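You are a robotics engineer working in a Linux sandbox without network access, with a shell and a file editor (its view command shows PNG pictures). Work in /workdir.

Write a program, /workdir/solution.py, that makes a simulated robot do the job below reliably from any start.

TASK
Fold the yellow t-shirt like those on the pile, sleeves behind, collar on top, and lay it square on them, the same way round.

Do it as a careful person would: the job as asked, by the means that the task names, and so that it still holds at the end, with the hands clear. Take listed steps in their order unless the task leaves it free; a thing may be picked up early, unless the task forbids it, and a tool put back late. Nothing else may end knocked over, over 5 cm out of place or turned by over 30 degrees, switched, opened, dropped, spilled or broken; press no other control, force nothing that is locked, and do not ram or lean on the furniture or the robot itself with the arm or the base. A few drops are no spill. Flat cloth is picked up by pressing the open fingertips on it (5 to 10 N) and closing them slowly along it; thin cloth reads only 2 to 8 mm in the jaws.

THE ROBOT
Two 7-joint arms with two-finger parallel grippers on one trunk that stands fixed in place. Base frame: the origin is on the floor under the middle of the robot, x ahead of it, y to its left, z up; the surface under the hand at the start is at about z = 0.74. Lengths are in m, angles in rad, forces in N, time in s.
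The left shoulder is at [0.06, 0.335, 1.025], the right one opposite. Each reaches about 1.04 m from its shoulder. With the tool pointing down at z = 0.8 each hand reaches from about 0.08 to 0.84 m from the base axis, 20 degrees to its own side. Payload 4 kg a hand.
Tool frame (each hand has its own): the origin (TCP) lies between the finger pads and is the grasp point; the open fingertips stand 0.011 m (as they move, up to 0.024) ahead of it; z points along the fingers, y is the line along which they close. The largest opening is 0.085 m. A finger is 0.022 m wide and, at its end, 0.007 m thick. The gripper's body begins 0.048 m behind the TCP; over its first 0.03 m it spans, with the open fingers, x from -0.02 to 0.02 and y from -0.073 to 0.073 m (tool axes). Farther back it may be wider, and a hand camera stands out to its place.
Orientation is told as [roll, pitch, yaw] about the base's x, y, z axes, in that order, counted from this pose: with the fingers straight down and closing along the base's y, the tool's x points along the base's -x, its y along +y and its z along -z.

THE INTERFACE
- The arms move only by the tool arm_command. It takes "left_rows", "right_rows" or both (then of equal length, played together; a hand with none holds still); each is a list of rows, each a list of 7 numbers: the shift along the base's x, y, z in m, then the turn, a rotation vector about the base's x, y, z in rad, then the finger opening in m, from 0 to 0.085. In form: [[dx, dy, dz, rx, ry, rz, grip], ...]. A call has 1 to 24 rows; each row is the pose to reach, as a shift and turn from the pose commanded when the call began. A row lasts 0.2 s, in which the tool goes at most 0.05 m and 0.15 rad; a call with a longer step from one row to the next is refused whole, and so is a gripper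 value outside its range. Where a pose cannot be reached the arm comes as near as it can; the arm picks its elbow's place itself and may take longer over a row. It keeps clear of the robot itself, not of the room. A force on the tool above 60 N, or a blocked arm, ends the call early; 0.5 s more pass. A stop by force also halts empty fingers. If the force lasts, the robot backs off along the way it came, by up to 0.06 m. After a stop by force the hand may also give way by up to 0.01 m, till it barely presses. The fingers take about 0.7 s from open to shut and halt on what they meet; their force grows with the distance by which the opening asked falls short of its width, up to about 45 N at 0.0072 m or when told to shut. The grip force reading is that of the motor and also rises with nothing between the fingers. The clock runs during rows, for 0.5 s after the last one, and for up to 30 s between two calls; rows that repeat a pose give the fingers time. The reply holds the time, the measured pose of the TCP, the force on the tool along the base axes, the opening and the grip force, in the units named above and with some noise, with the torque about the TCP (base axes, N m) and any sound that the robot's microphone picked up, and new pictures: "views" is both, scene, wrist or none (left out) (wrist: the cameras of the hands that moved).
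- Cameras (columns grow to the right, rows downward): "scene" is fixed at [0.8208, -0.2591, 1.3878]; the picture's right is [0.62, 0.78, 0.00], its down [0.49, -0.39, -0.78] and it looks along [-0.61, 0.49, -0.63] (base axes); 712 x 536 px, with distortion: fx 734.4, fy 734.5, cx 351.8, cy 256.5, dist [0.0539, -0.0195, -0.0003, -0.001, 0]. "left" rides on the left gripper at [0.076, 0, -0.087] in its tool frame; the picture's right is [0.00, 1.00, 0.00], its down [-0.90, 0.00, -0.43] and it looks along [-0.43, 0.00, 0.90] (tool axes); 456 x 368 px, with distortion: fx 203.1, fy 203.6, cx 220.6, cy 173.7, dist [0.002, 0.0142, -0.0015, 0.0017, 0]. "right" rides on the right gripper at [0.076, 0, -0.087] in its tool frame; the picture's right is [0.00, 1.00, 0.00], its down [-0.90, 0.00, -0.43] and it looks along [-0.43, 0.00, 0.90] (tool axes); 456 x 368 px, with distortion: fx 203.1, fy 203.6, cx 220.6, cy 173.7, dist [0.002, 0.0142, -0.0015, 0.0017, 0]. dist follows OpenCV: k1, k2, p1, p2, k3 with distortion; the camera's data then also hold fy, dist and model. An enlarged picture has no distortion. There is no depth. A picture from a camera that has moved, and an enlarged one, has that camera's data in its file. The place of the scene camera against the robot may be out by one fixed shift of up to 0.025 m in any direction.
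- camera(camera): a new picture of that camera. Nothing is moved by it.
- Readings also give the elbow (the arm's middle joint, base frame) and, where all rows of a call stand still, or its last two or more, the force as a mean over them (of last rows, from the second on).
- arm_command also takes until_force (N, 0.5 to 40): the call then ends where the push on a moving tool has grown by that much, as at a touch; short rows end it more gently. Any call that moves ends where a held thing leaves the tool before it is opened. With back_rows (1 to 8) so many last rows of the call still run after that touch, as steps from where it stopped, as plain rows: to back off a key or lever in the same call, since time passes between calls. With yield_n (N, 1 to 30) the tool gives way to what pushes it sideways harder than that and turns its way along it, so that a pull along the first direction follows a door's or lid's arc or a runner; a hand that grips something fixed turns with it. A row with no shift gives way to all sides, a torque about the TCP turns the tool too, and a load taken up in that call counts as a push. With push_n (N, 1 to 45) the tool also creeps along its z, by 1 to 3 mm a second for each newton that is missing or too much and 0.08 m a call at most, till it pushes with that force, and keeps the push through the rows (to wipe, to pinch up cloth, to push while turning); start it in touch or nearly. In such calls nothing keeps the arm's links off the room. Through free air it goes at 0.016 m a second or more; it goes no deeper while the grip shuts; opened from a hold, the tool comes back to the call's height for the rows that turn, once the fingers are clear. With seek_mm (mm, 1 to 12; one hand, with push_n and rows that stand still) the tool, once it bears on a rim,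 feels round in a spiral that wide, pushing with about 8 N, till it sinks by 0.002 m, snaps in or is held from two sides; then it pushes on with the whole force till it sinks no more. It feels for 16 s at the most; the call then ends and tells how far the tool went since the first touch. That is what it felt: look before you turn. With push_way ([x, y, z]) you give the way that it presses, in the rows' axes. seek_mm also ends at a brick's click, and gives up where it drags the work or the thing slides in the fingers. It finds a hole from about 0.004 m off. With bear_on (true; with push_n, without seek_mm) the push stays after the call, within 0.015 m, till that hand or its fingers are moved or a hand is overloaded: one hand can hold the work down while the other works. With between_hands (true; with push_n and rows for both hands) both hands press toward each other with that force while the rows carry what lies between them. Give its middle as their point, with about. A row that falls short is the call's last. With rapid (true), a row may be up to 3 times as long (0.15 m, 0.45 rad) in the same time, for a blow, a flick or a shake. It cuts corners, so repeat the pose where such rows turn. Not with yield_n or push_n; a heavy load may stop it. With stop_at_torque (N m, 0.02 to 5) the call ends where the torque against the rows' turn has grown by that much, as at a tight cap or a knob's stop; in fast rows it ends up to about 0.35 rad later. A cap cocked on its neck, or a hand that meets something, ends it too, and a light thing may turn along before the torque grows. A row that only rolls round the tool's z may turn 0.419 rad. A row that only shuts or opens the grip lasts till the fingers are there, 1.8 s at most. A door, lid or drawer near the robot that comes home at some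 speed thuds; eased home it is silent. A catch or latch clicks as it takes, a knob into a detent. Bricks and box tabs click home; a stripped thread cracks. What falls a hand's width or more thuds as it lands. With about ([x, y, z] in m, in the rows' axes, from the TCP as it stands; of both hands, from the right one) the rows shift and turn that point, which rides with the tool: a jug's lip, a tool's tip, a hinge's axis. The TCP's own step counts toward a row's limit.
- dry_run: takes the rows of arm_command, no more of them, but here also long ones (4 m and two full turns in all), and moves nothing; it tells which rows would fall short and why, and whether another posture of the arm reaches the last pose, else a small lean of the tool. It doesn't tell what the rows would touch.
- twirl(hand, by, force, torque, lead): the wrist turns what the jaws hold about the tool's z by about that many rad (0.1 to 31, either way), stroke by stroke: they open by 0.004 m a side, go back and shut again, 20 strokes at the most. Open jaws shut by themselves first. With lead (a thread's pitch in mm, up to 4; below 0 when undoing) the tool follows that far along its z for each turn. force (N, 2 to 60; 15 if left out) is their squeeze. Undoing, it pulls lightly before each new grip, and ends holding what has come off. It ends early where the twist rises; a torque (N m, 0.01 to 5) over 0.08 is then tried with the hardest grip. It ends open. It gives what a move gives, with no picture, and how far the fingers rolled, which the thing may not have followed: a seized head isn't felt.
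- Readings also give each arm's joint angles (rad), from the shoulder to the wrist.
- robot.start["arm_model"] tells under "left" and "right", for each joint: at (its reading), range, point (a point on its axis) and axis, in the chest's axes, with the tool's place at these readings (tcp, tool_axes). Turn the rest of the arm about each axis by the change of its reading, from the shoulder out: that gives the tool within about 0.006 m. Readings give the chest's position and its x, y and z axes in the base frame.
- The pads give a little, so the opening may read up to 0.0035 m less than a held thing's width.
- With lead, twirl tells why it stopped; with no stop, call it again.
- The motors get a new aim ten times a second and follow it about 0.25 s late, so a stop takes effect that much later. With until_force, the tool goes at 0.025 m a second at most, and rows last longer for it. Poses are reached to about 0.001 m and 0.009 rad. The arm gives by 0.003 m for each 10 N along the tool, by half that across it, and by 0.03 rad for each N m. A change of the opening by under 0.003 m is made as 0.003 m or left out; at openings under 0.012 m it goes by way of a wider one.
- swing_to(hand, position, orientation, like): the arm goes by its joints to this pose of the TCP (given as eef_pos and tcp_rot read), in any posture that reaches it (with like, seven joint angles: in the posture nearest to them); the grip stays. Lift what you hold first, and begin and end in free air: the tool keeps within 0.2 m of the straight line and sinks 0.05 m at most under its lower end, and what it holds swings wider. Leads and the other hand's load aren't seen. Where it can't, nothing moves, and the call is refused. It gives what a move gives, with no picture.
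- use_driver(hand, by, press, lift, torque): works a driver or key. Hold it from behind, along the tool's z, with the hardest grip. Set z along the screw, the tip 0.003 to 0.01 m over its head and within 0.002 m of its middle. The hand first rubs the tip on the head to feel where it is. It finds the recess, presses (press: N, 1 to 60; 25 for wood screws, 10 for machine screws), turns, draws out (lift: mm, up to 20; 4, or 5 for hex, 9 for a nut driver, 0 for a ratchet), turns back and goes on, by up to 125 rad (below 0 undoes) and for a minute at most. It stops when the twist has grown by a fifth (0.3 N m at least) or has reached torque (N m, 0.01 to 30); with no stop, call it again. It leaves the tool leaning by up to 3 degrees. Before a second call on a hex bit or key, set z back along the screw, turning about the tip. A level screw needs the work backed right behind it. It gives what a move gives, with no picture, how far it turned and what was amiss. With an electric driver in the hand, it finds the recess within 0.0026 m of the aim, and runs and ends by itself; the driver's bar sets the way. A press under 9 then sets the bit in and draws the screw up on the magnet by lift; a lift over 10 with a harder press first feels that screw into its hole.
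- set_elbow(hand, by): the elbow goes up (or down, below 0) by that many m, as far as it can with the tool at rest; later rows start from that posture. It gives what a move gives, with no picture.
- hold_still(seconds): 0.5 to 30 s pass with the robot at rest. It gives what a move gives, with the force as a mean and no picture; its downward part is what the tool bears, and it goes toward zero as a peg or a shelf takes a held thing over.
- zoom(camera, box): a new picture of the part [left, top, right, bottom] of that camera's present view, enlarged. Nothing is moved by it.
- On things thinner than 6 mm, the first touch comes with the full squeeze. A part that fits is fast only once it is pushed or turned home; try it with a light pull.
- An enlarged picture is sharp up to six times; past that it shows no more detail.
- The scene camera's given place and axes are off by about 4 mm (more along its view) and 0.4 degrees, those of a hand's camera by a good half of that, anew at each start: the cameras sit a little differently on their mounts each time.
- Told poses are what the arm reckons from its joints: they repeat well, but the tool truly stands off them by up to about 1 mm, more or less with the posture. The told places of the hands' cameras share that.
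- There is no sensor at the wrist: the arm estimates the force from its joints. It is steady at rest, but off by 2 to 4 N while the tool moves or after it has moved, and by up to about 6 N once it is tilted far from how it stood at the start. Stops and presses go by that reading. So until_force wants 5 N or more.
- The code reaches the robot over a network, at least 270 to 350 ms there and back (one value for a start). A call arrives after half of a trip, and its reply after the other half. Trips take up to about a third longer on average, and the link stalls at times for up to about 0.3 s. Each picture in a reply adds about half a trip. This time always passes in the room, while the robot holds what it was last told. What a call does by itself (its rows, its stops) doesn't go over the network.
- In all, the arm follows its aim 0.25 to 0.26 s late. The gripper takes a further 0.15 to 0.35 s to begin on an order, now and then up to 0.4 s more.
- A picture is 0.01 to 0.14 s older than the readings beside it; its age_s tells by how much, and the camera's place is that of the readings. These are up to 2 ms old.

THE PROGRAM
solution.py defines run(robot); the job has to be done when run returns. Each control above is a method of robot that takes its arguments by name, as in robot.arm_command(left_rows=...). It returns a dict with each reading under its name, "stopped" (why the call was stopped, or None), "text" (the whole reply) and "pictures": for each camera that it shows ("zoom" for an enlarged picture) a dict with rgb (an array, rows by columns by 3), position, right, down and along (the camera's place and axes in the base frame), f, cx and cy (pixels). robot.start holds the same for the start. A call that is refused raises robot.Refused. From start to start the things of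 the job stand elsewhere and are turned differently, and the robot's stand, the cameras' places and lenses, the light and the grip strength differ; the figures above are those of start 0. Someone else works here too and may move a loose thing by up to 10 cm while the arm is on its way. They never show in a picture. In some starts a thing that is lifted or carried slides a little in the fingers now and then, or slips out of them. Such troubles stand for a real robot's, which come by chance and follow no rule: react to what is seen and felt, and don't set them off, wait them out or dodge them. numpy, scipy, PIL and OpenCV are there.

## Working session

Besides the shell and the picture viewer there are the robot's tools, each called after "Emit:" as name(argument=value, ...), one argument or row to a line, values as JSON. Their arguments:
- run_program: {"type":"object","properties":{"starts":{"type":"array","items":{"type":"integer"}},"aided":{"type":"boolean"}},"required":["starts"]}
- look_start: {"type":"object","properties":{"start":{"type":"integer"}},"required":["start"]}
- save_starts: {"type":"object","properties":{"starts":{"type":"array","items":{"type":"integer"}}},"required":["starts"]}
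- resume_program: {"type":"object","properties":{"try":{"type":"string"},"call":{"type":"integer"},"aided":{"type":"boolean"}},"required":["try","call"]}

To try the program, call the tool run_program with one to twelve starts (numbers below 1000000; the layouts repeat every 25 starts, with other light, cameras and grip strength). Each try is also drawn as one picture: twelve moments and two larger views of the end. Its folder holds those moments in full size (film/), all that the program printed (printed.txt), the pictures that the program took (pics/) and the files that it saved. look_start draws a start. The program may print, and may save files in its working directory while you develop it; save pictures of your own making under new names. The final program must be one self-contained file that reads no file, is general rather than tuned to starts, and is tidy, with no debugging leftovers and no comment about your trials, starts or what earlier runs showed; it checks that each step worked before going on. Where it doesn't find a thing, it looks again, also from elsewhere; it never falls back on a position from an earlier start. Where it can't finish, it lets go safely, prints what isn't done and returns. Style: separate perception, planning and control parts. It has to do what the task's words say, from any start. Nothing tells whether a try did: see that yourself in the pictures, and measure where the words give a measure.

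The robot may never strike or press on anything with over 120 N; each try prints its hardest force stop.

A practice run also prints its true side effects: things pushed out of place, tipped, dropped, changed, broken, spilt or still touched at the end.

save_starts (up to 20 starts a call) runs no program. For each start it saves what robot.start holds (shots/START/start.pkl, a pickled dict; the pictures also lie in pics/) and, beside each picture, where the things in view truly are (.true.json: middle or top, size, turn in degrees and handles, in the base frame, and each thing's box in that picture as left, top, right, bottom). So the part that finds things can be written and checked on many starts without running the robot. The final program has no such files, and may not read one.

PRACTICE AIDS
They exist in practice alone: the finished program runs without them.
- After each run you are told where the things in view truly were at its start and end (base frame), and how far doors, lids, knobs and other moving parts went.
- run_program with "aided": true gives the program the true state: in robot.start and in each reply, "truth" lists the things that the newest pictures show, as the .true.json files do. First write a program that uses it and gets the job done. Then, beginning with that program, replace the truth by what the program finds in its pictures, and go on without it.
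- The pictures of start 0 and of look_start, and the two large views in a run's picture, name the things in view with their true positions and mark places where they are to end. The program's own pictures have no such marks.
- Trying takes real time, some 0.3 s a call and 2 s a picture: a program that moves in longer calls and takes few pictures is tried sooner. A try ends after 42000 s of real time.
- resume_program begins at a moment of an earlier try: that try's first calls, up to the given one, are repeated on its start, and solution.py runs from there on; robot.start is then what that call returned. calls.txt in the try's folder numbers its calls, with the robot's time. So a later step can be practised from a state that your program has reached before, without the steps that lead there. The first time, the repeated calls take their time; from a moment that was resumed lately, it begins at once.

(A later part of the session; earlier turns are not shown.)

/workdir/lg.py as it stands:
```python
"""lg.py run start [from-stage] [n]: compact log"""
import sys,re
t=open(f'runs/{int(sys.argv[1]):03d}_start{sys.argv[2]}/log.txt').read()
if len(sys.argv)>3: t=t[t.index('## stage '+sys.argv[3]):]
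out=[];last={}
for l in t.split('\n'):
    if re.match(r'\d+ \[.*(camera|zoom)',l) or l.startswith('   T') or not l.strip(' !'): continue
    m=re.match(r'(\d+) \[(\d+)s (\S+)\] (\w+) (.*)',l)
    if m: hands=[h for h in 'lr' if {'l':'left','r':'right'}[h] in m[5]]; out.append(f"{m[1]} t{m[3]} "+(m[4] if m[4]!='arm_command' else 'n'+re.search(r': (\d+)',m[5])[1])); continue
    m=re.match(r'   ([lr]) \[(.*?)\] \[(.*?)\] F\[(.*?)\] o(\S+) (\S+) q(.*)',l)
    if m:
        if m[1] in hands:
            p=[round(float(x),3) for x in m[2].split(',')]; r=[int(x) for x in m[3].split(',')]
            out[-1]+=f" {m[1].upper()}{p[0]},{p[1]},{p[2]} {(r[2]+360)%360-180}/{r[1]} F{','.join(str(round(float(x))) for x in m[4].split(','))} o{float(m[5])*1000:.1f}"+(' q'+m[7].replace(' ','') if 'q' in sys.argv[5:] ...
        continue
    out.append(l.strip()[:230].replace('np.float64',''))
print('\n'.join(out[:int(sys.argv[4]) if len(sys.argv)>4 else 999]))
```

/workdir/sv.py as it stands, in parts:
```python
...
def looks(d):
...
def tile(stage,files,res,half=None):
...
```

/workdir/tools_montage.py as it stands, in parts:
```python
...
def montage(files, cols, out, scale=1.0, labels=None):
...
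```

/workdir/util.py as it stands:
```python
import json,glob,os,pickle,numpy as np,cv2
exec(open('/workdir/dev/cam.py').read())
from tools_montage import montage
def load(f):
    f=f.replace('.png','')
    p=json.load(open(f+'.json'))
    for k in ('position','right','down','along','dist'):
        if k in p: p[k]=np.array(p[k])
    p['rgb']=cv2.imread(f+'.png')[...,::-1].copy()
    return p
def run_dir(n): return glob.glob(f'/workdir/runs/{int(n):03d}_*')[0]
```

View /workdir/tmp/b.png

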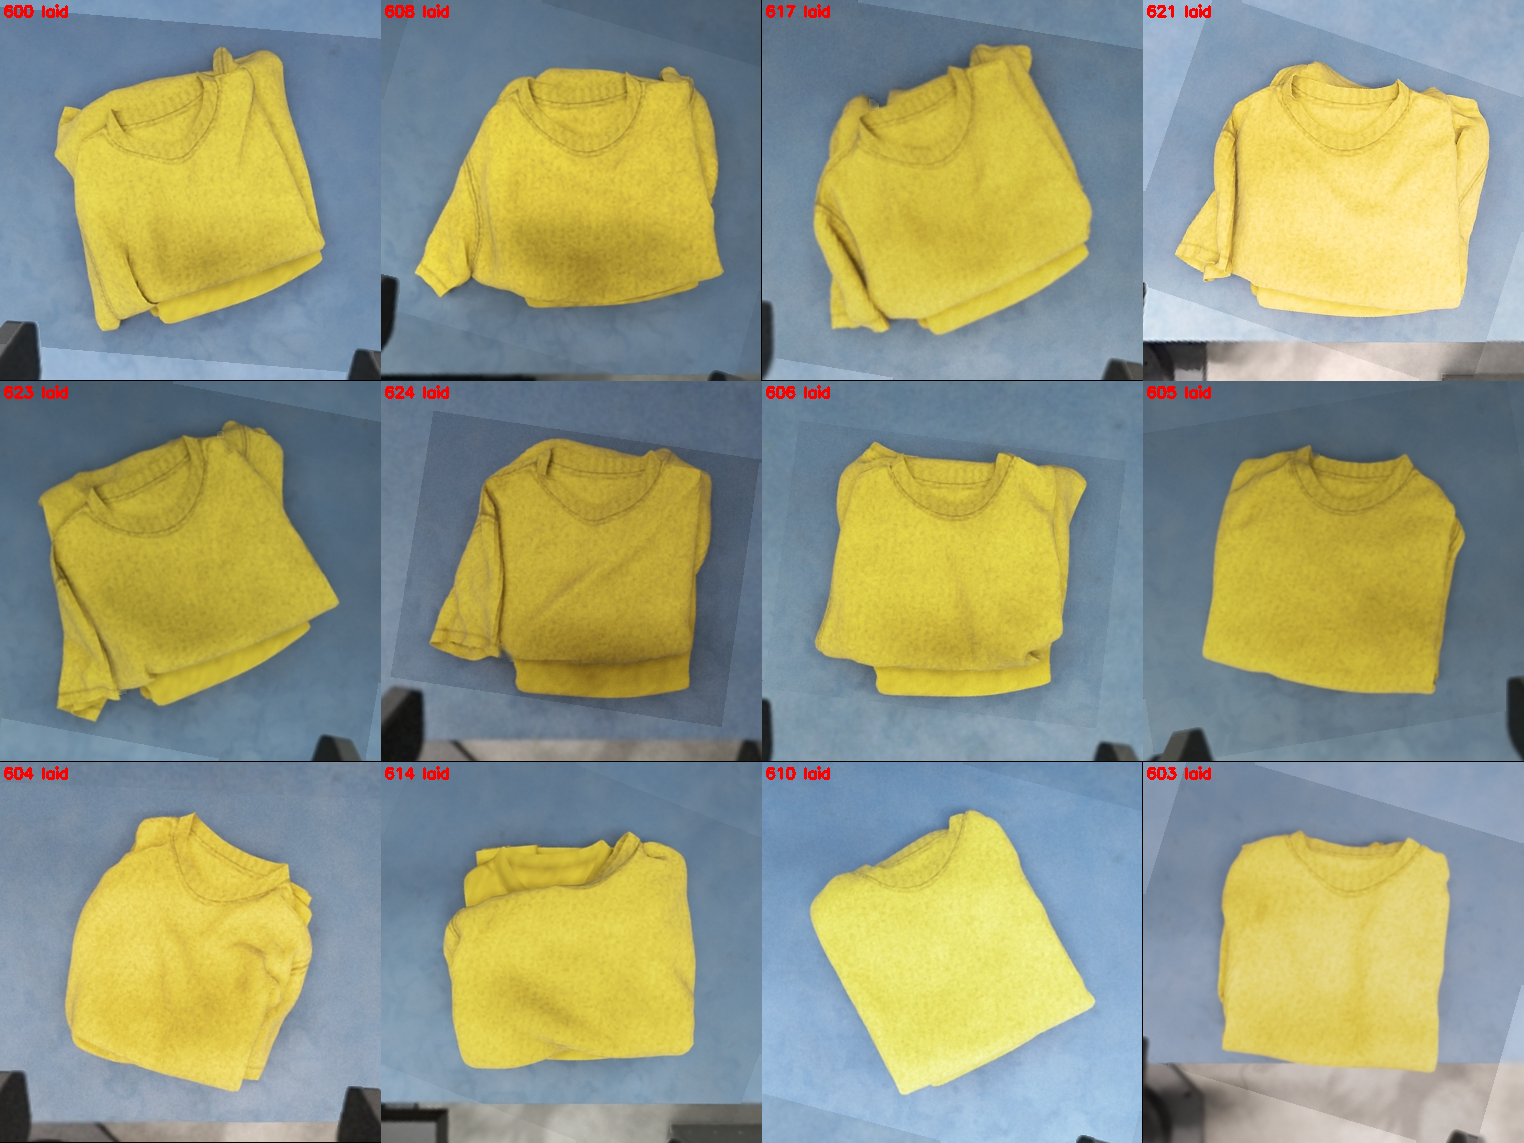

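```bash
cd /workdir; python - <<'EOF'
from sv import *
ims=[];lab=[]
for s in (600,608,624):
    for stage,files in looks(f'runs/023_start{s}'):
        if stage in('lift','over','land','fold'):
            f=[f for f in files if 'scene' in f][0]
            ims.append(cv2.resize(cv2.imread(f),(400,301))); lab.append(f'{s} {stage}')
montage(ims,4,'tmp/b.png',1.0,lab)
EOF
```

```text
(no output)
```

View /workdir/tmp/b.png

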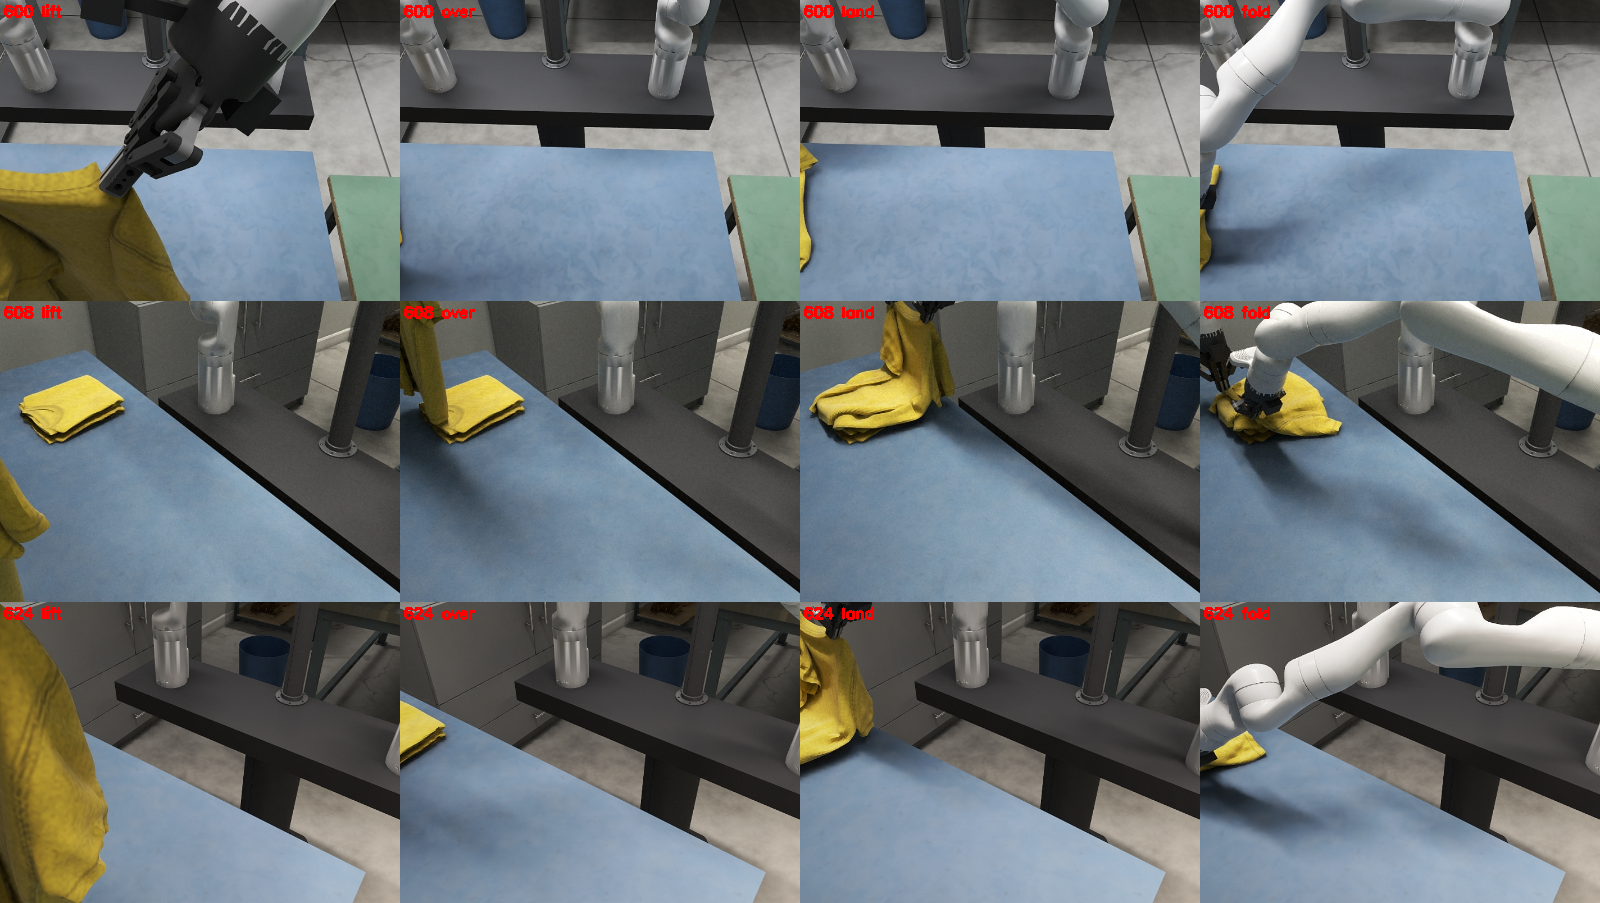

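View /workdir/tmp/a.png

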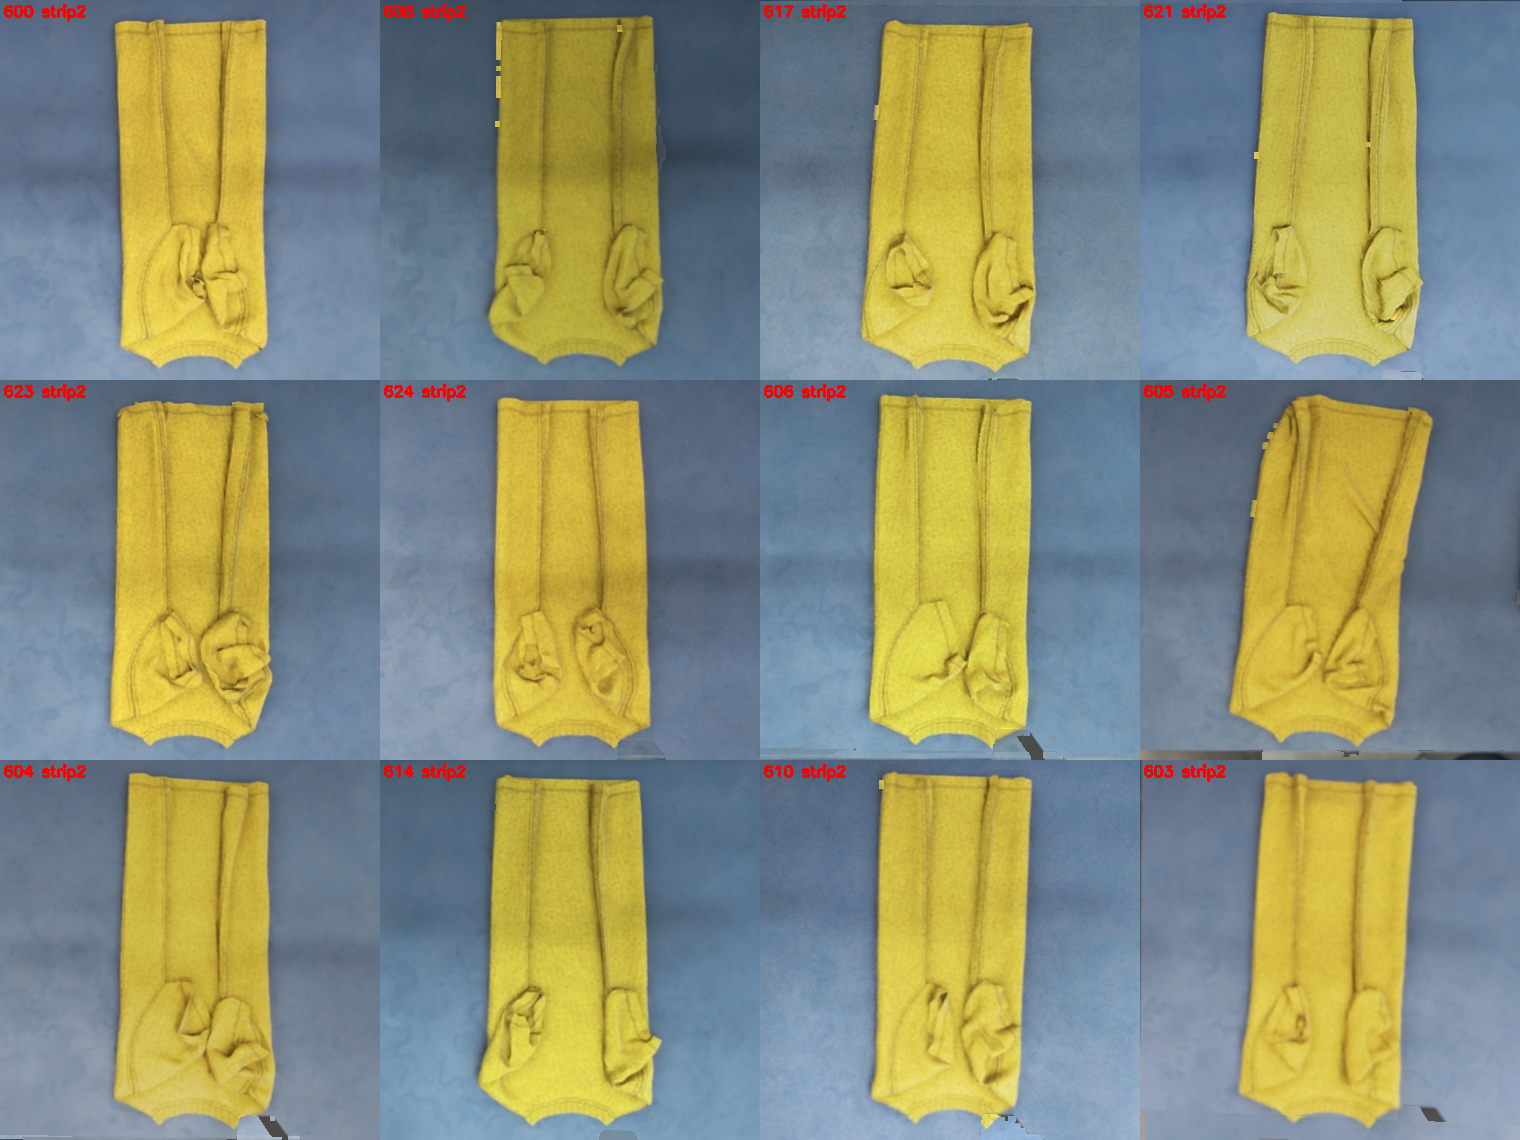

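```bash
cd /workdir; cat cg.py; cat ca.py | head -40; python sv.py 23 'spread,folded' 605 604 614 610 603 --px 310 --cols 5; python - <<'EOF'
from sv import *
ims=[];lab=[]
for st in ('spread','folded'):
  for s in (605,604,614,610,603):
    L=[x for x in looks(f'runs/023_start{s}') if x[0]==st]
    stage,files=L[-1] if st=='spread' else L[0]
    ims.append(tile(stage,files,310,None)); lab.append(f'{s} {stage}')
montage(ims,5,'tmp/a.png',1.0,lab)
EOF
python lg.py 23 614 folded 40; python lg.py 23 604 strip2 60
```

```text
"""carry: the far end of the packet with the grips and the true hem corners drawn"""
from sv import *
import solution as S, sys, ast
ims=[];lab=[]
for a in sys.argv[1:]:
    d=glob.glob(f'runs/*_start{a}')[-1]
    L=looks(d); N=[l[0] for l in L]; k=max(i for i,n in enumerate(N) if n=='folded')
    t=open(d+'/log.txt').read(); t=t[t.rindex('## stage folded'):]
    l=next(l for l in t.split('\n') if l.startswith('## grips')); G=np.array(ast.literal_eval('['+l[9:].replace('] [','],[')+']'))
    calls=pickle.load(open(d+'/calls.pkl','rb'))
    j=max(i for i,c in enumerate(calls) if c[4]=='folded' and c[0]=='camera')
    T=[t for t in calls[j][2]['truth'] if t['name']=='yellow t-shirt'][0]
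    sh=next(c for c in calls[j:] if c[0]=='arm_command' and c[4]=='hover' and c[2]['left_opening']<.02 and c[2]['right_opening']<.02)[2]
    m=np.mean([S.fingertips(g)[:2] for g in G],0); r=0.0005
    F=L[k][1]; raw=[f for f in F if 'zoom' not in f]; zo=[f for f in F if 'zoom' in f]
    halves=[merged([raw[i],zo[i],zo[2+i]],m[0]-.08,m[0]+.05,m[1]-.14,m[1]+.14,r,.752) for i in (0,1)]
    w=halves[0].shape[1]//2; im=np.hstack([halves[0][:,:w],halves[1][:,w:]])
    P=lambda p:(int((m[1]+.14-p[1])/r),int((m[0]+.05-p[0])/r))
    for g in G:
        w=S.direction(g[3]); n=S.across(w); c=S.fingertips(g)[:2]
        for s in(-1,1): cv2.line(im,P(c+s*n*g[6]/2-w*.011),P(c+s*n*g[6]/2+w*.011),(0,0,255),2)
    for c in T['own_corners'][:2]: cv2.circle(im,P(c),4,(255,0,0),-1)
    ims.append(im); lab.append(f"{a} o {sh['left_opening']*1000:.1f} {sh['right_opening']*1000:.1f}")
montage(ims,3,'tmp/a.png',1.0,lab)
"""carry pinches: angles, place against the true hem, and where the hem corner ended"""
import glob,pickle,ast,sys,numpy as np,solution as S
for r in sys.argv[1:]:
  for d in sorted(glob.glob(f'runs/{int(r):03d}_*')):
    try: t=open(d+'/log.txt').read(); calls=pickle.load(open(d+'/calls.pkl','rb'))
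    except Exception: continue
    if '## stage folded' not in t: continue
    js=[i for i,c in enumerate(calls) if c[4]=='folded' and c[0]=='camera']
    tt=t[t.rindex('## stage folded'):]
    l=[l for l in tt.split('\n') if l.startswith('## grips')]
    if not l or not js: continue
    G=np.array(ast.literal_eval('['+l[0][9:].replace('] [','],[')+']'))
    if len(G)!=2: continue
    j=js[-1]; sh=lambda c:([t for t in c[2].get('truth') or [] if t['name']=='yellow t-shirt'] or [None])[0]
    T=sh(calls[j])
    k=next((i for i in range(j,len(calls)) if calls[i][0]=='arm_command' and calls[i][2]['left_opening']<.02 and calls[i][2]['right_opening']<.02),None)
    if k is None: continue
    E=next((sh(c) for c in calls[k:] if c[0]=='camera' and sh(c)),None)
    if not E: continue
    C=np.array(T['own_corners'][:2]); o=np.argsort(-C[:,1]); N=np.array(E['neck'][:2]); M=np.array(E['centre'][:2]); ax=S.unit(N-M)
    line=d[5:8]+':%3s'%d.split('start')[1]
    for i,h in enumerate(S.HANDS):
        g=G[i]; c=S.fingertips(g)[:2]; e=np.array(E['own_corners'][o[i]])
        back=(N-e[:2])@ax
        line+=f" | {h[0]} turn {g[3]:4.0f} tilt {S.tilt_of(g):3.0f} bite {g[6]*1000:2.0f} in {(C[o[i],0]-c[0])*1000:3.0f} F {calls[k-1][2][h+'_wrist_force'][2]:4.1f}>{calls[k][2][h+'_wrist_force'][2]:4.1f} o {calls[k][2][h+'_opening']*1000:3.1f}>{calls[k+1][2][h+'_opening']*1000:3.1f} back {back*1000:3.0f}{'*' if back>.06 else ' '}"
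    print(line)
## stage folded
102 t222.6 n12 L0.609,0.176,1.238 0/20 F2,-2,0 o85.3 R0.61,-0.167,1.238 0/20 F-1,2,1 o85.3
## cut 0
## collar 2.488 [-0.07, -0.019]
## packet 0.236 0.245 0.895 0.007 2.488 [0.048, -0.019]
## fault it is not of the size of the pile
## stage pile
109 t229.6 n13 L0.416,0.42,1.171 0/12 F2,-1,-2 o85.3 R0.278,-0.615,1.139 -23/24 F-3,-1,-2 o85.3
## push [0.357, -0.778, 0.758, -91.0, 0.105, 5.999, 0.085] [0.0, 0.05]
112 t234.1 n10 R0.356,-0.803,0.933 -91/-6 F-1,-1,-1 o85.3
113 t237.1 n10 R0.357,-0.748,0.762 -91/-6 F-2,0,-1 o85.3
114 t239.4 n4 R0.357,-0.749,0.91 -91/-6 F-2,4,-2 o85.3
## stage pile
115 t243.0 n10 L0.416,0.42,1.17 0/12 F1,0,-1 o85.3 R0.276,-0.567,1.139 -21/24 F-4,-2,-2 o85.3
## stage hover
## grips [0.737, 0.1, 0.763, -65.489, 19.913, -43.674, 0.05] [0.804, -0.083, 0.763, 71.36, 14.383, 42.64, 0.05]
118 t249.0 n17 L0.737,0.1,0.862 -66/48 F0,-2,0 o50.4 R0.804,-0.083,0.864 72/45 F-3,0,0 o49.2
## moved 0 236
## moved 0 312
121 t251.6 n5 L0.737,0.1,0.769 -66/48 F2,-1,6 o50.8 R0.805,-0.083,0.77 71/45 F-1,0,8 o50.0
## press {'left': 5.5, 'right': 8.7}
122 t257.7 n1 L0.739,0.099,0.771 -66/49 F0,-2,7 o6.4 R0.803,-0.08,0.771 71/46 F-5,1,9 o6.4
123 t263.4 n24 L0.283,-0.389,1.005 -65/47 F1,-2,-2 o5.2 R0.35,-0.574,1.006 72/41 F-1,2,0 o4.4
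124 t266.1 n15 L0.211,-0.517,1.011 -66/48 F3,-3,-2 o5.2 R0.263,-0.723,1.012 73/41 F-2,2,0 o4.4
! left hand out of reach, approached as far as the arm can: row 5 (row 5: the arm would meet the other arm; short by 0.026 m and 0.0 rad)
125 t267.1 n9 L0.211,-0.518,1.008 -66/48 F2,-4,-1 o5.2 R0.26,-0.723,0.977 72/43 F-1,2,-1 o4.4
! left hand out of reach, approached as far as the arm can: row 1 (row 1: the arm would meet the robot's body; short by 0.042 m and 0.0 rad)
126 t269.5 n8 L0.368,-0.536,0.819 -66/48 F0,-1,1 o5.2 R0.436,-0.72,0.816 71/45 F0,3,2 o4.4
127 t270.9 n2 L0.371,-0.539,0.816 -66/48 F1,-1,1 o5.2 R0.436,-0.716,0.818 71/45 F-1,2,0 o4.4
128 t274.8 n14 L0.399,-0.512,0.926 -66/48 F1,-1,0 o34.8 R0.465,-0.741,0.928 71/41 F-2,0,0 o35.6
## stage laid
129 t280.5 n21 L0.416,0.419,1.17 0/12 F0,-1,-1 o84.8 R0.273,-0.58,1.138 -21/24 F1,-1,-2 o85.3
## laid [-0.003, -0.005] 2.0 0.029
## packet 0.221 0.246 0.876 0.008 1.334 [0.064, -0.01]
## fault it is not of the size of the pile
## stage strip2
93 t203.2 n9 L0.584,0.179,1.24 0/16 F1,-1,0 o85.3 R0.583,-0.163,1.239 0/16 F1,0,-1 o85.3
## cut 0
## stage hover
## grips [0.444, 0.098, 0.763, 88.252, 0.0, 0.0, 0.04] [0.428, -0.065, 0.763, -91.748, -0.0, -0.0, 0.04]
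98 t208.8 n12 L0.444,0.098,0.863 88/1 F1,0,0 o40.3 R0.428,-0.066,0.863 -92/0 F0,1,0 o40.0
## moved 0 1003
## moved 0 1017
101 t211.7 n5 L0.446,0.098,0.766 88/0 F0,-1,7 o40.9 R0.428,-0.065,0.765 -92/0 F0,0,4 o40.0
## press {'left': 7.0, 'right': 4.4}
102 t213.6 n1 L0.448,0.097,0.768 88/0 F3,-1,7 o0.0 R0.429,-0.064,0.766 -92/0 F2,0,7 o1.9
## empty left
103 t215.5 n5 L0.448,0.096,0.799 88/0 F0,0,0 o40.3
104 t217.0 n3 L0.453,0.094,0.766 88/0 F1,0,6 o40.9
## press {'left': 6.5}
105 t219.9 n1 L0.456,0.093,0.768 88/0 F2,-1,11 o3.7
106 t224.4 n14 L0.864,0.086,0.778 86/-7 F-1,0,3 o3.7 R0.864,-0.08,0.779 -90/-9 F1,0,1 o1.9
107 t228.1 n10 L0.907,0.085,0.883 85/-9 F2,0,1 o35.7 R0.904,-0.081,0.883 -88/-12 F0,0,0 o35.3
## stage folded
## unwind right [0.12, 1.185, -0.579, 0.707, -2.402, -0.677, 0.935]
108 t232.8 n14 R0.462,-0.199,0.971 19/30 F0,0,-1 o35.3
109 t241.4 swing_to R0.465,-0.197,1.0 19/15 F-1,0,-1 o35.3
110 t244.8 n12 L0.613,0.177,1.24 0/20 F0,0,0 o84.9 R0.613,-0.164,1.238 0/19 F0,1,-1 o85.3
## cut 0
## collar 1.295 [-0.048, -0.006]
## packet 0.217 0.232 0.844 0.015 1.295 [0.06, -0.006]
## stage pile
117 t251.3 n7 L0.417,0.419,1.17 0/12 F1,0,1 o84.9 R0.59,-0.439,1.139 -5/24 F0,1,1 o85.3
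## push [0.788, -0.529, 0.759, -27.0, 10.692, -5.448, 0.085] [-0.09, 0.07]
120 t254.8 n7 R0.807,-0.54,0.933 -27/21 F0,-1,0 o85.3
121 t259.0 n13 R0.719,-0.471,0.762 -27/-3 F0,0,-1 o85.3
122 t260.9 n4 R0.717,-0.47,0.912 -27/1 F1,1,0 o85.3
## stage pile
123 t264.4 n8 L0.415,0.421,1.17 0/12 F2,0,1 o84.9 R0.499,-0.374,1.139 -2/24 F0,0,0 o85.3
## stage hover
## grips [0.886, 0.077, 0.763, -38.748, 37.436, -30.043, 0.05] [0.867, -0.08, 0.763, 58.182, 23.725, 38.238, 0.05]
126 t270.0 n15 L0.886,0.076,0.863 -38/48 F1,0,1 o49.3 R0.868,-0.08,0.863 58/45 F1,0,0 o50.5
## moved 0 216
## moved 0 266
129 t272.9 n5 L0.888,0.077,0.771 -39/49 F2,0,8 o49.6 R0.868,-0.08,0.768 58/45 F0,-1,3 o50.5
## press {'left': 6.9, 'right': 3.3}
130 t274.0 n1 L0.888,0.077,0.77 -39/49 F2,1,10 o49.9 R0.868,-0.08,0.767 58/45 F0,-1,6 o50.8
## press {'left': 9.1, 'right': 6.1}
131 t279.9 n1 L0.891,0.079,0.773 -39/49 F4,2,11 o6.5 R0.87,-0.078,0.769 58/46 F0,0,7 o3.7
132 t285.6 n24 L0.51,-0.271,0.942 -59/47 F2,1,0 o5.3 R0.444,-0.41,0.948 38/44 F1,1,-1 o3.7
133 t287.8 n7 L0.654,-0.332,0.82 -59/48 F-1,-1,2 o5.3 R0.584,-0.472,0.818 38/45 F1,2,1 o3.7
134 t289.8 n2 L0.655,-0.335,0.816 -59/48 F-1,1,4 o5.3 R0.588,-0.469,0.818 38/45 F1,0,1 o3.7
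135 t293.9 n14 L0.694,-0.322,0.926 -59/48 F2,0,0 o34.7 R0.604,-0.504,0.927 38/45 F1,0,-1 o35.3
## stage laid
136 t299.1 n18 L0.418,0.42,1.17 0/12 F1,0,0 o84.9 R0.492,-0.381,1.138 -3/24 F0,0,0 o84.9
## laid [-0.008, 0.001] 5.0 0.026
## packet 0.244 0.225 0.816 0.016 1.866 [0.061, -0.001]
```

View /workdir/tmp/a.png

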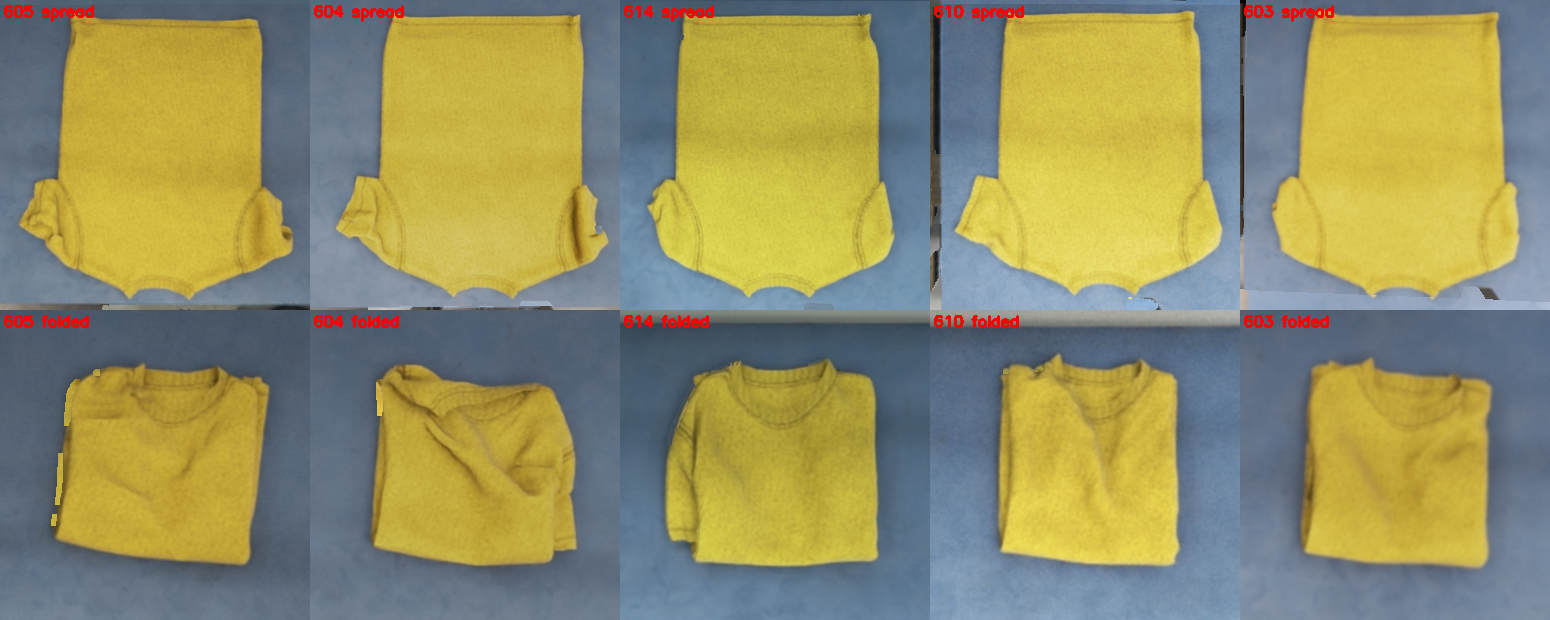

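```bash
cd /workdir; python - <<'EOF'
from sv import *
ims=[];lab=[]
for st in ('opened','spread'):
  for s in (600,608,617,621,623,624,606,604):
    L=[x for x in looks(f'runs/023_start{s}') if x[0]==st]
    stage,files=L[0]
    ims.append(tile(stage,files,380,0.28)); lab.append(f'{s} {stage}')
montage(ims,4,'tmp/a.png',1.0,lab)
EOF
for s in 600 608 617 621 623 624 606 604 605 614 610 603; do grep -A9 '## stage spread' runs/023_start$s/log.txt | grep '   T' | head -1; done
```

```text
   T [[0.837, 0.169, 0.75], [0.829, -0.153, 0.742], [0.485, -0.183, 0.741], [0.468, 0.245, 0.747]] n[0.363, 0.001, 0.742] open0.93 top0.775
   T [[0.827, 0.158, 0.742], [0.819, -0.153, 0.742], [0.46, -0.151, 0.741], [0.47, 0.181, 0.741]] n[0.353, 0.006, 0.742] open0.92 top0.765
   T [[0.839, 0.158, 0.744], [0.831, -0.152, 0.742], [0.473, -0.172, 0.741], [0.449, 0.197, 0.745]] n[0.362, -0.004, 0.749] open0.91 top0.776
   T [[0.832, 0.155, 0.742], [0.831, -0.16, 0.742], [0.466, -0.163, 0.741], [0.474, 0.168, 0.748]] n[0.361, -0.004, 0.742] open0.91 top0.773
   T [[0.834, 0.161, 0.744], [0.827, -0.153, 0.743], [0.489, -0.173, 0.741], [0.454, 0.232, 0.743]] n[0.36, 0.0, 0.742] open0.92 top0.775
   T [[0.896, 0.165, 0.748], [0.888, -0.148, 0.742], [0.53, -0.183, 0.741], [0.529, 0.187, 0.741]] n[0.423, 0.003, 0.752] open0.91 top0.776
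   T [[0.892, 0.156, 0.742], [0.888, -0.159, 0.742], [0.516, -0.203, 0.741], [0.525, 0.233, 0.747]] n[0.42, -0.004, 0.745] open0.92 top0.781
   T [[0.895, 0.153, 0.742], [0.892, -0.172, 0.742], [0.508, -0.193, 0.754], [0.525, 0.241, 0.744]] n[0.421, 0.002, 0.742] open0.92 top0.785
   T [[0.891, 0.412, 0.742], [0.879, 0.097, 0.742], [0.5, 0.038, 0.745], [0.53, 0.485, 0.743]] n[0.414, 0.262, 0.742] open0.92 top0.783
   T [[0.831, 0.163, 0.742], [0.827, -0.159, 0.742], [0.473, -0.159, 0.741], [0.465, 0.181, 0.745]] n[0.354, 0.0, 0.742] open0.92 top0.769
   T [[0.824, 0.121, 0.742], [0.824, -0.199, 0.742], [0.458, -0.201, 0.741], [0.446, 0.204, 0.748]] n[0.352, -0.043, 0.742] open0.94 top0.772
   T [[0.833, -0.037, 0.743], [0.828, -0.339, 0.742], [0.474, -0.342, 0.741], [0.469, -0.001, 0.741]] n[0.359, -0.185, 0.742] open0.91 top0.77
```

View /workdir/tmp/a.png

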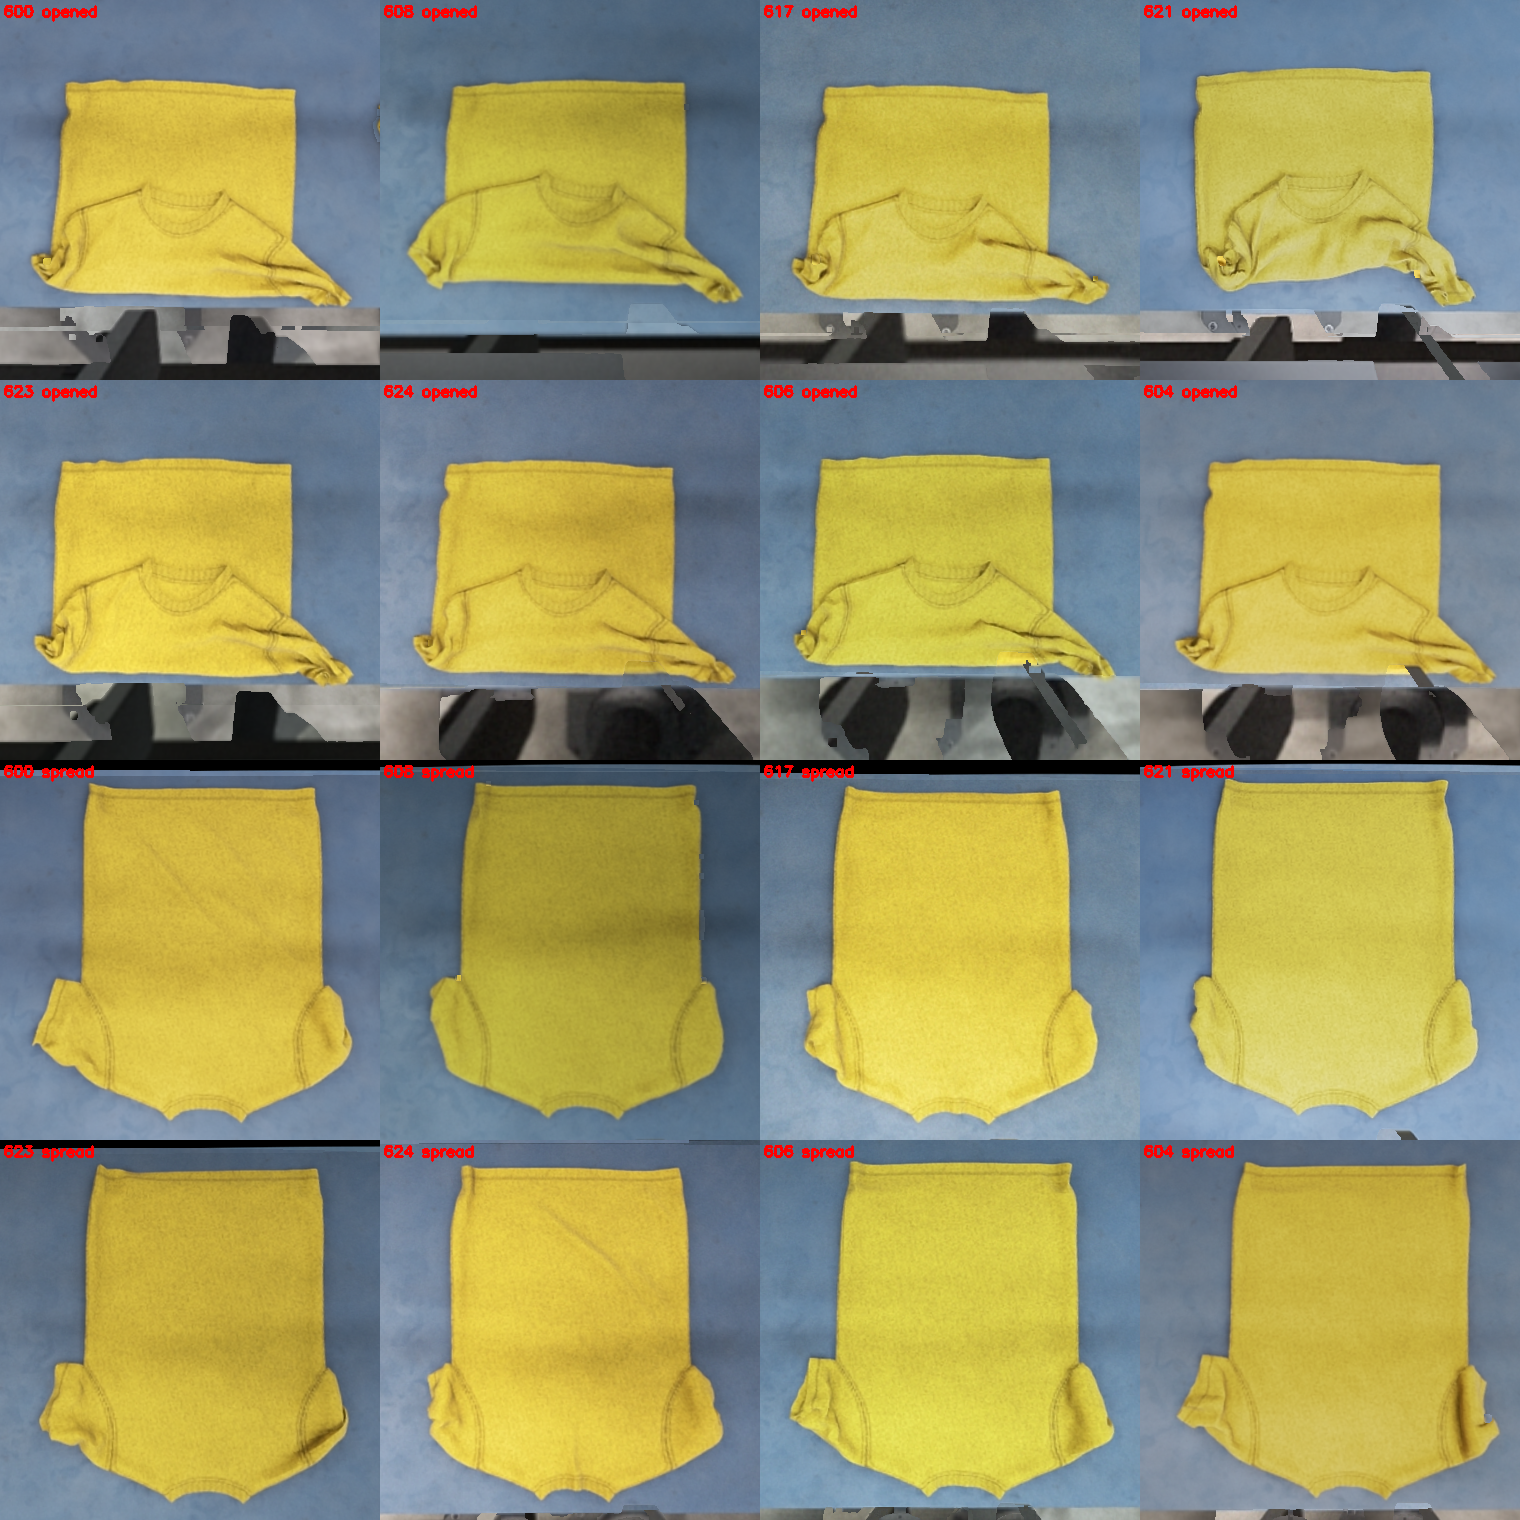

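```bash
cd /workdir; python - <<'EOF'
import glob,re,collections,ast,numpy as np
T=collections.defaultdict(list)
for r in (15,17,19,21,23):
  for d in sorted(glob.glob(f'runs/{r:03d}_*')):
    L=open(d+'/log.txt').read().split('\n'); st=None; seen=False
    for i,l in enumerate(L):
        if l.startswith('## stage') and 'hover' not in l and 'pile' not in l: st=l.split()[2]
        if l.startswith('## grips'): seen=False
        if l.startswith('## press'): P=ast.literal_eval(l[9:].replace('np.float64',''))
        if l.startswith('## press') and not seen and not any(x.startswith('## press') for x in L[i+1:i+6]):
            seen=True
            for x in L[i+2:i+5]:
                m=re.match(r'   ([lr]) .*F\[(.*?)\] o(\S+)',x)
                if m:
                    h={'l':'left','r':'right'}[m[1]]
                    if h in P: T[st,h].append((r,float(m[3])*1000,P[h]))
for k,v in T.items():
    print(k,len(v))
    if k[0] in('strip2','side','spread'):
        for r in (15,17,19,21,23): print('   ',r,' '.join(f'{o:.1f}({f:.0f})' for q,o,f in v if q==r))
    else: print('   ',np.percentile([o for _,o,_ in v],[0,10,50,90]).round(1))
EOF
```

```text
('heap', 'left') 68
    [ 0.   3.9  7.5 45.5]
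('heap', 'right') 73
    [ 0.   3.3  4.8 44.8]
('opened', 'left') 66
    [0.  3.2 4.  5.2]
('opened', 'right') 66
    [0.  3.2 4.  4.8]
('spread', 'left') 81
    15 3.5(3) 2.7(7) 4.0(4) 4.8(5) 3.2(3) 1.6(7) 4.3(3) 2.8(6) 3.1(4) 2.0(6) 3.2(6) 2.0(8) 3.1(4) 2.1(8) 4.3(6) 1.9(9) 4.4(4) 1.6(9) 3.2(3) 2.4(4) 3.3(3) 3.3(7)
    17 3.2(7) 3.6(3) 3.2(3) 3.6(4) 2.4(4) 3.6(5) 4.0(4) 4.8(4) 4.0(3) 3.2(4) 4.8(5) 4.0(3) 2.4(5) 2.7(3) 2.7(6) 2.7(5) 2.7(5) 4.0(3) 4.3(3) 3.5(3)
    19 2.8(3) 3.2(4) 3.6(4) 2.8(5) 4.8(4) 4.4(4) 4.0(5) 3.2(4) 4.0(4) 4.3(4) 5.6(5) 4.4(5) 2.0(4) 4.8(5) 2.8(5)
    21 3.2(4) 21.6(2) 3.1(5) 3.2(4) 2.4(5) 3.3(4) 3.9(5) 4.5(7) 3.2(4) 4.4(3) 4.4(6) 3.4(5)
    23 3.0(3) 3.6(7) 3.1(6) 22.3(6) 3.2(4) 4.6(3) 3.6(3) 4.4(4) 4.0(4) 4.0(5) 4.0(4) 3.7(4)
('spread', 'right') 81
    15 1.9(7) 2.7(3) 2.9(7) 3.2(6) 2.3(4) 4.0(3) 1.5(4) 1.9(4) 1.7(4) 4.1(5) 2.0(6) 2.9(5) 2.1(5) 2.9(6) 1.9(7) 4.3(3) 2.3(9) 2.0(4) 2.4(6) 3.2(3) 4.0(4) 2.9(3)
    17 3.5(6) 2.0(3) 2.0(3) 4.4(4) 1.6(7) 6.4(5) 6.4(5) 4.8(6) 4.4(3) 2.9(6) 3.2(8) 4.3(10) 3.2(8) 3.5(5) 4.1(6) 4.1(5) 4.9(6) 2.0(4) 1.9(7) 2.0(6)
    19 3.5(7) 2.4(7) 3.6(6) 3.6(3) 1.7(8) 1.6(4) 3.2(6) 1.6(4) 2.9(9) 3.1(5) 4.1(6) 4.0(6) 2.0(4) 2.0(5) 2.1(7)
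    21 2.4(5) 22.4(9) 3.6(9) 4.5(6) 3.2(4) 1.9(8) 2.3(6) 4.8(9) 5.2(4) 3.1(3) 3.2(6) 4.2(6)
    23 2.7(4) 2.9(6) 1.9(7) 22.0(2) 3.2(6) 1.8(5) 2.9(3) 2.7(3) 2.6(5) 2.0(3) 1.6(8) 2.4(3)
('strip', 'left') 14
    [0.  1.5 2.  3.6]
('strip', 'right') 14
    [0.  0.5 2.6 4.6]
('folded', 'left') 41
    [2.1 3.1 4.5 8.3]
('folded', 'right') 41
    [2.  3.  4.3 7.6]
('pushed', 'left') 6
    [ 4.   4.   5.6 29.2]
('pushed', 'right') 6
    [ 1.9  2.2  3.4 28. ]
('swept', 'left') 3
    [ 3.7  3.8  4.1 41.5]
('swept', 'right') 3
    [ 3.7  4.3  6.8 41.7]
('side', 'left') 44
    15 
    17 1.8(5) 3.6(4) 2.4(9) 1.6(3) 3.6(6) 2.4(4) 3.2(8) 5.2(7) 4.7(4) 2.4(7)
    19 3.8(10) 1.7(7) 3.6(10) 2.8(6) 1.6(6) 2.9(4) 3.1(9) 4.0(10) 2.0(3) 2.4(8)
    21 4.0(10) 2.0(6) 4.5(3) 1.9(10) 4.5(6) 3.0(10) 3.1(8) 4.5(8) 4.4(8) 3.7(9) 2.1(3) 2.3(5)
    23 3.4(6) 4.7(6) 0.0(8) 0.0(3) 3.7(8) 4.9(8) 2.3(5) 4.8(10) 2.0(7) 3.2(8) 2.9(4) 3.1(8)
('side', 'right') 43
    15 
    17 4.6(3) 4.4(4) 2.4(5) 4.5(3) 4.8(4) 3.2(6) 3.2(3) 3.2(5) 2.5(6) 5.3(4)
    19 4.9(5) 3.2(5) 3.6(4) 2.0(4) 5.6(3) 2.0(4) 4.0(4) 4.8(5) 4.4(3) 3.8(5)
    21 4.3(6) 3.9(3) 3.6(3) 2.6(5) 4.0(5) 3.3(6) 2.0(6) 2.7(5) 4.0(6) 4.1(6) 4.4(3) 4.2(3)
    23 4.9(5) 3.6(3) 4.3(5) 3.9(7) 4.9(7) 4.7(3) 4.8(4) 3.3(5) 4.4(3) 4.4(4) 3.1(5)
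('strip2', 'left') 40
    15 
    17 2.4(5) 2.9(4) 2.0(3) 2.9(4) 2.0(3) 2.0(6)
    19 2.1(6) 2.3(6) 2.0(6) 2.4(5) 2.4(4) 1.6(9) 3.1(8) 4.0(4) 2.4(5) 2.1(8)
    21 1.9(10) 4.8(6) 0.0(4) 3.2(7) 3.5(4) 4.4(6) 2.0(6) 3.6(8) 2.4(6) 2.7(8) 4.8(7) 4.6(6)
    23 1.5(10) 2.9(6) 0.0(7) 2.2(8) 2.1(5) 2.4(4) 2.9(6) 2.7(6) 2.0(3) 2.4(8) 1.6(8) 2.0(8)
('strip2', 'right') 40
    15 
    17 2.4(4) 2.3(5) 2.0(6) 3.2(5) 2.0(7) 2.0(7)
    19 2.8(6) 6.1(10) 2.8(4) 2.4(8) 2.0(4) 3.2(7) 3.1(4) 2.4(8) 4.0(6) 3.2(5)
    21 2.4(7) 3.6(7) 3.6(6) 1.9(3) 6.4(7) 3.7(6) 2.7(7) 6.0(6) 2.4(8) 4.8(7) 3.2(6) 8.4(7)
    23 3.0(5) 3.6(6) 1.9(4) 2.5(4) 3.7(7) 3.2(6) 3.6(6) 2.4(5) 2.6(10) 2.4(8) 2.9(7) 3.7(10)
('hung', 'left') 5
    [ 2.4  3.   4.3 30. ]
('hung', 'right') 5
    [ 2.7  3.3  4.3 29.8]
```

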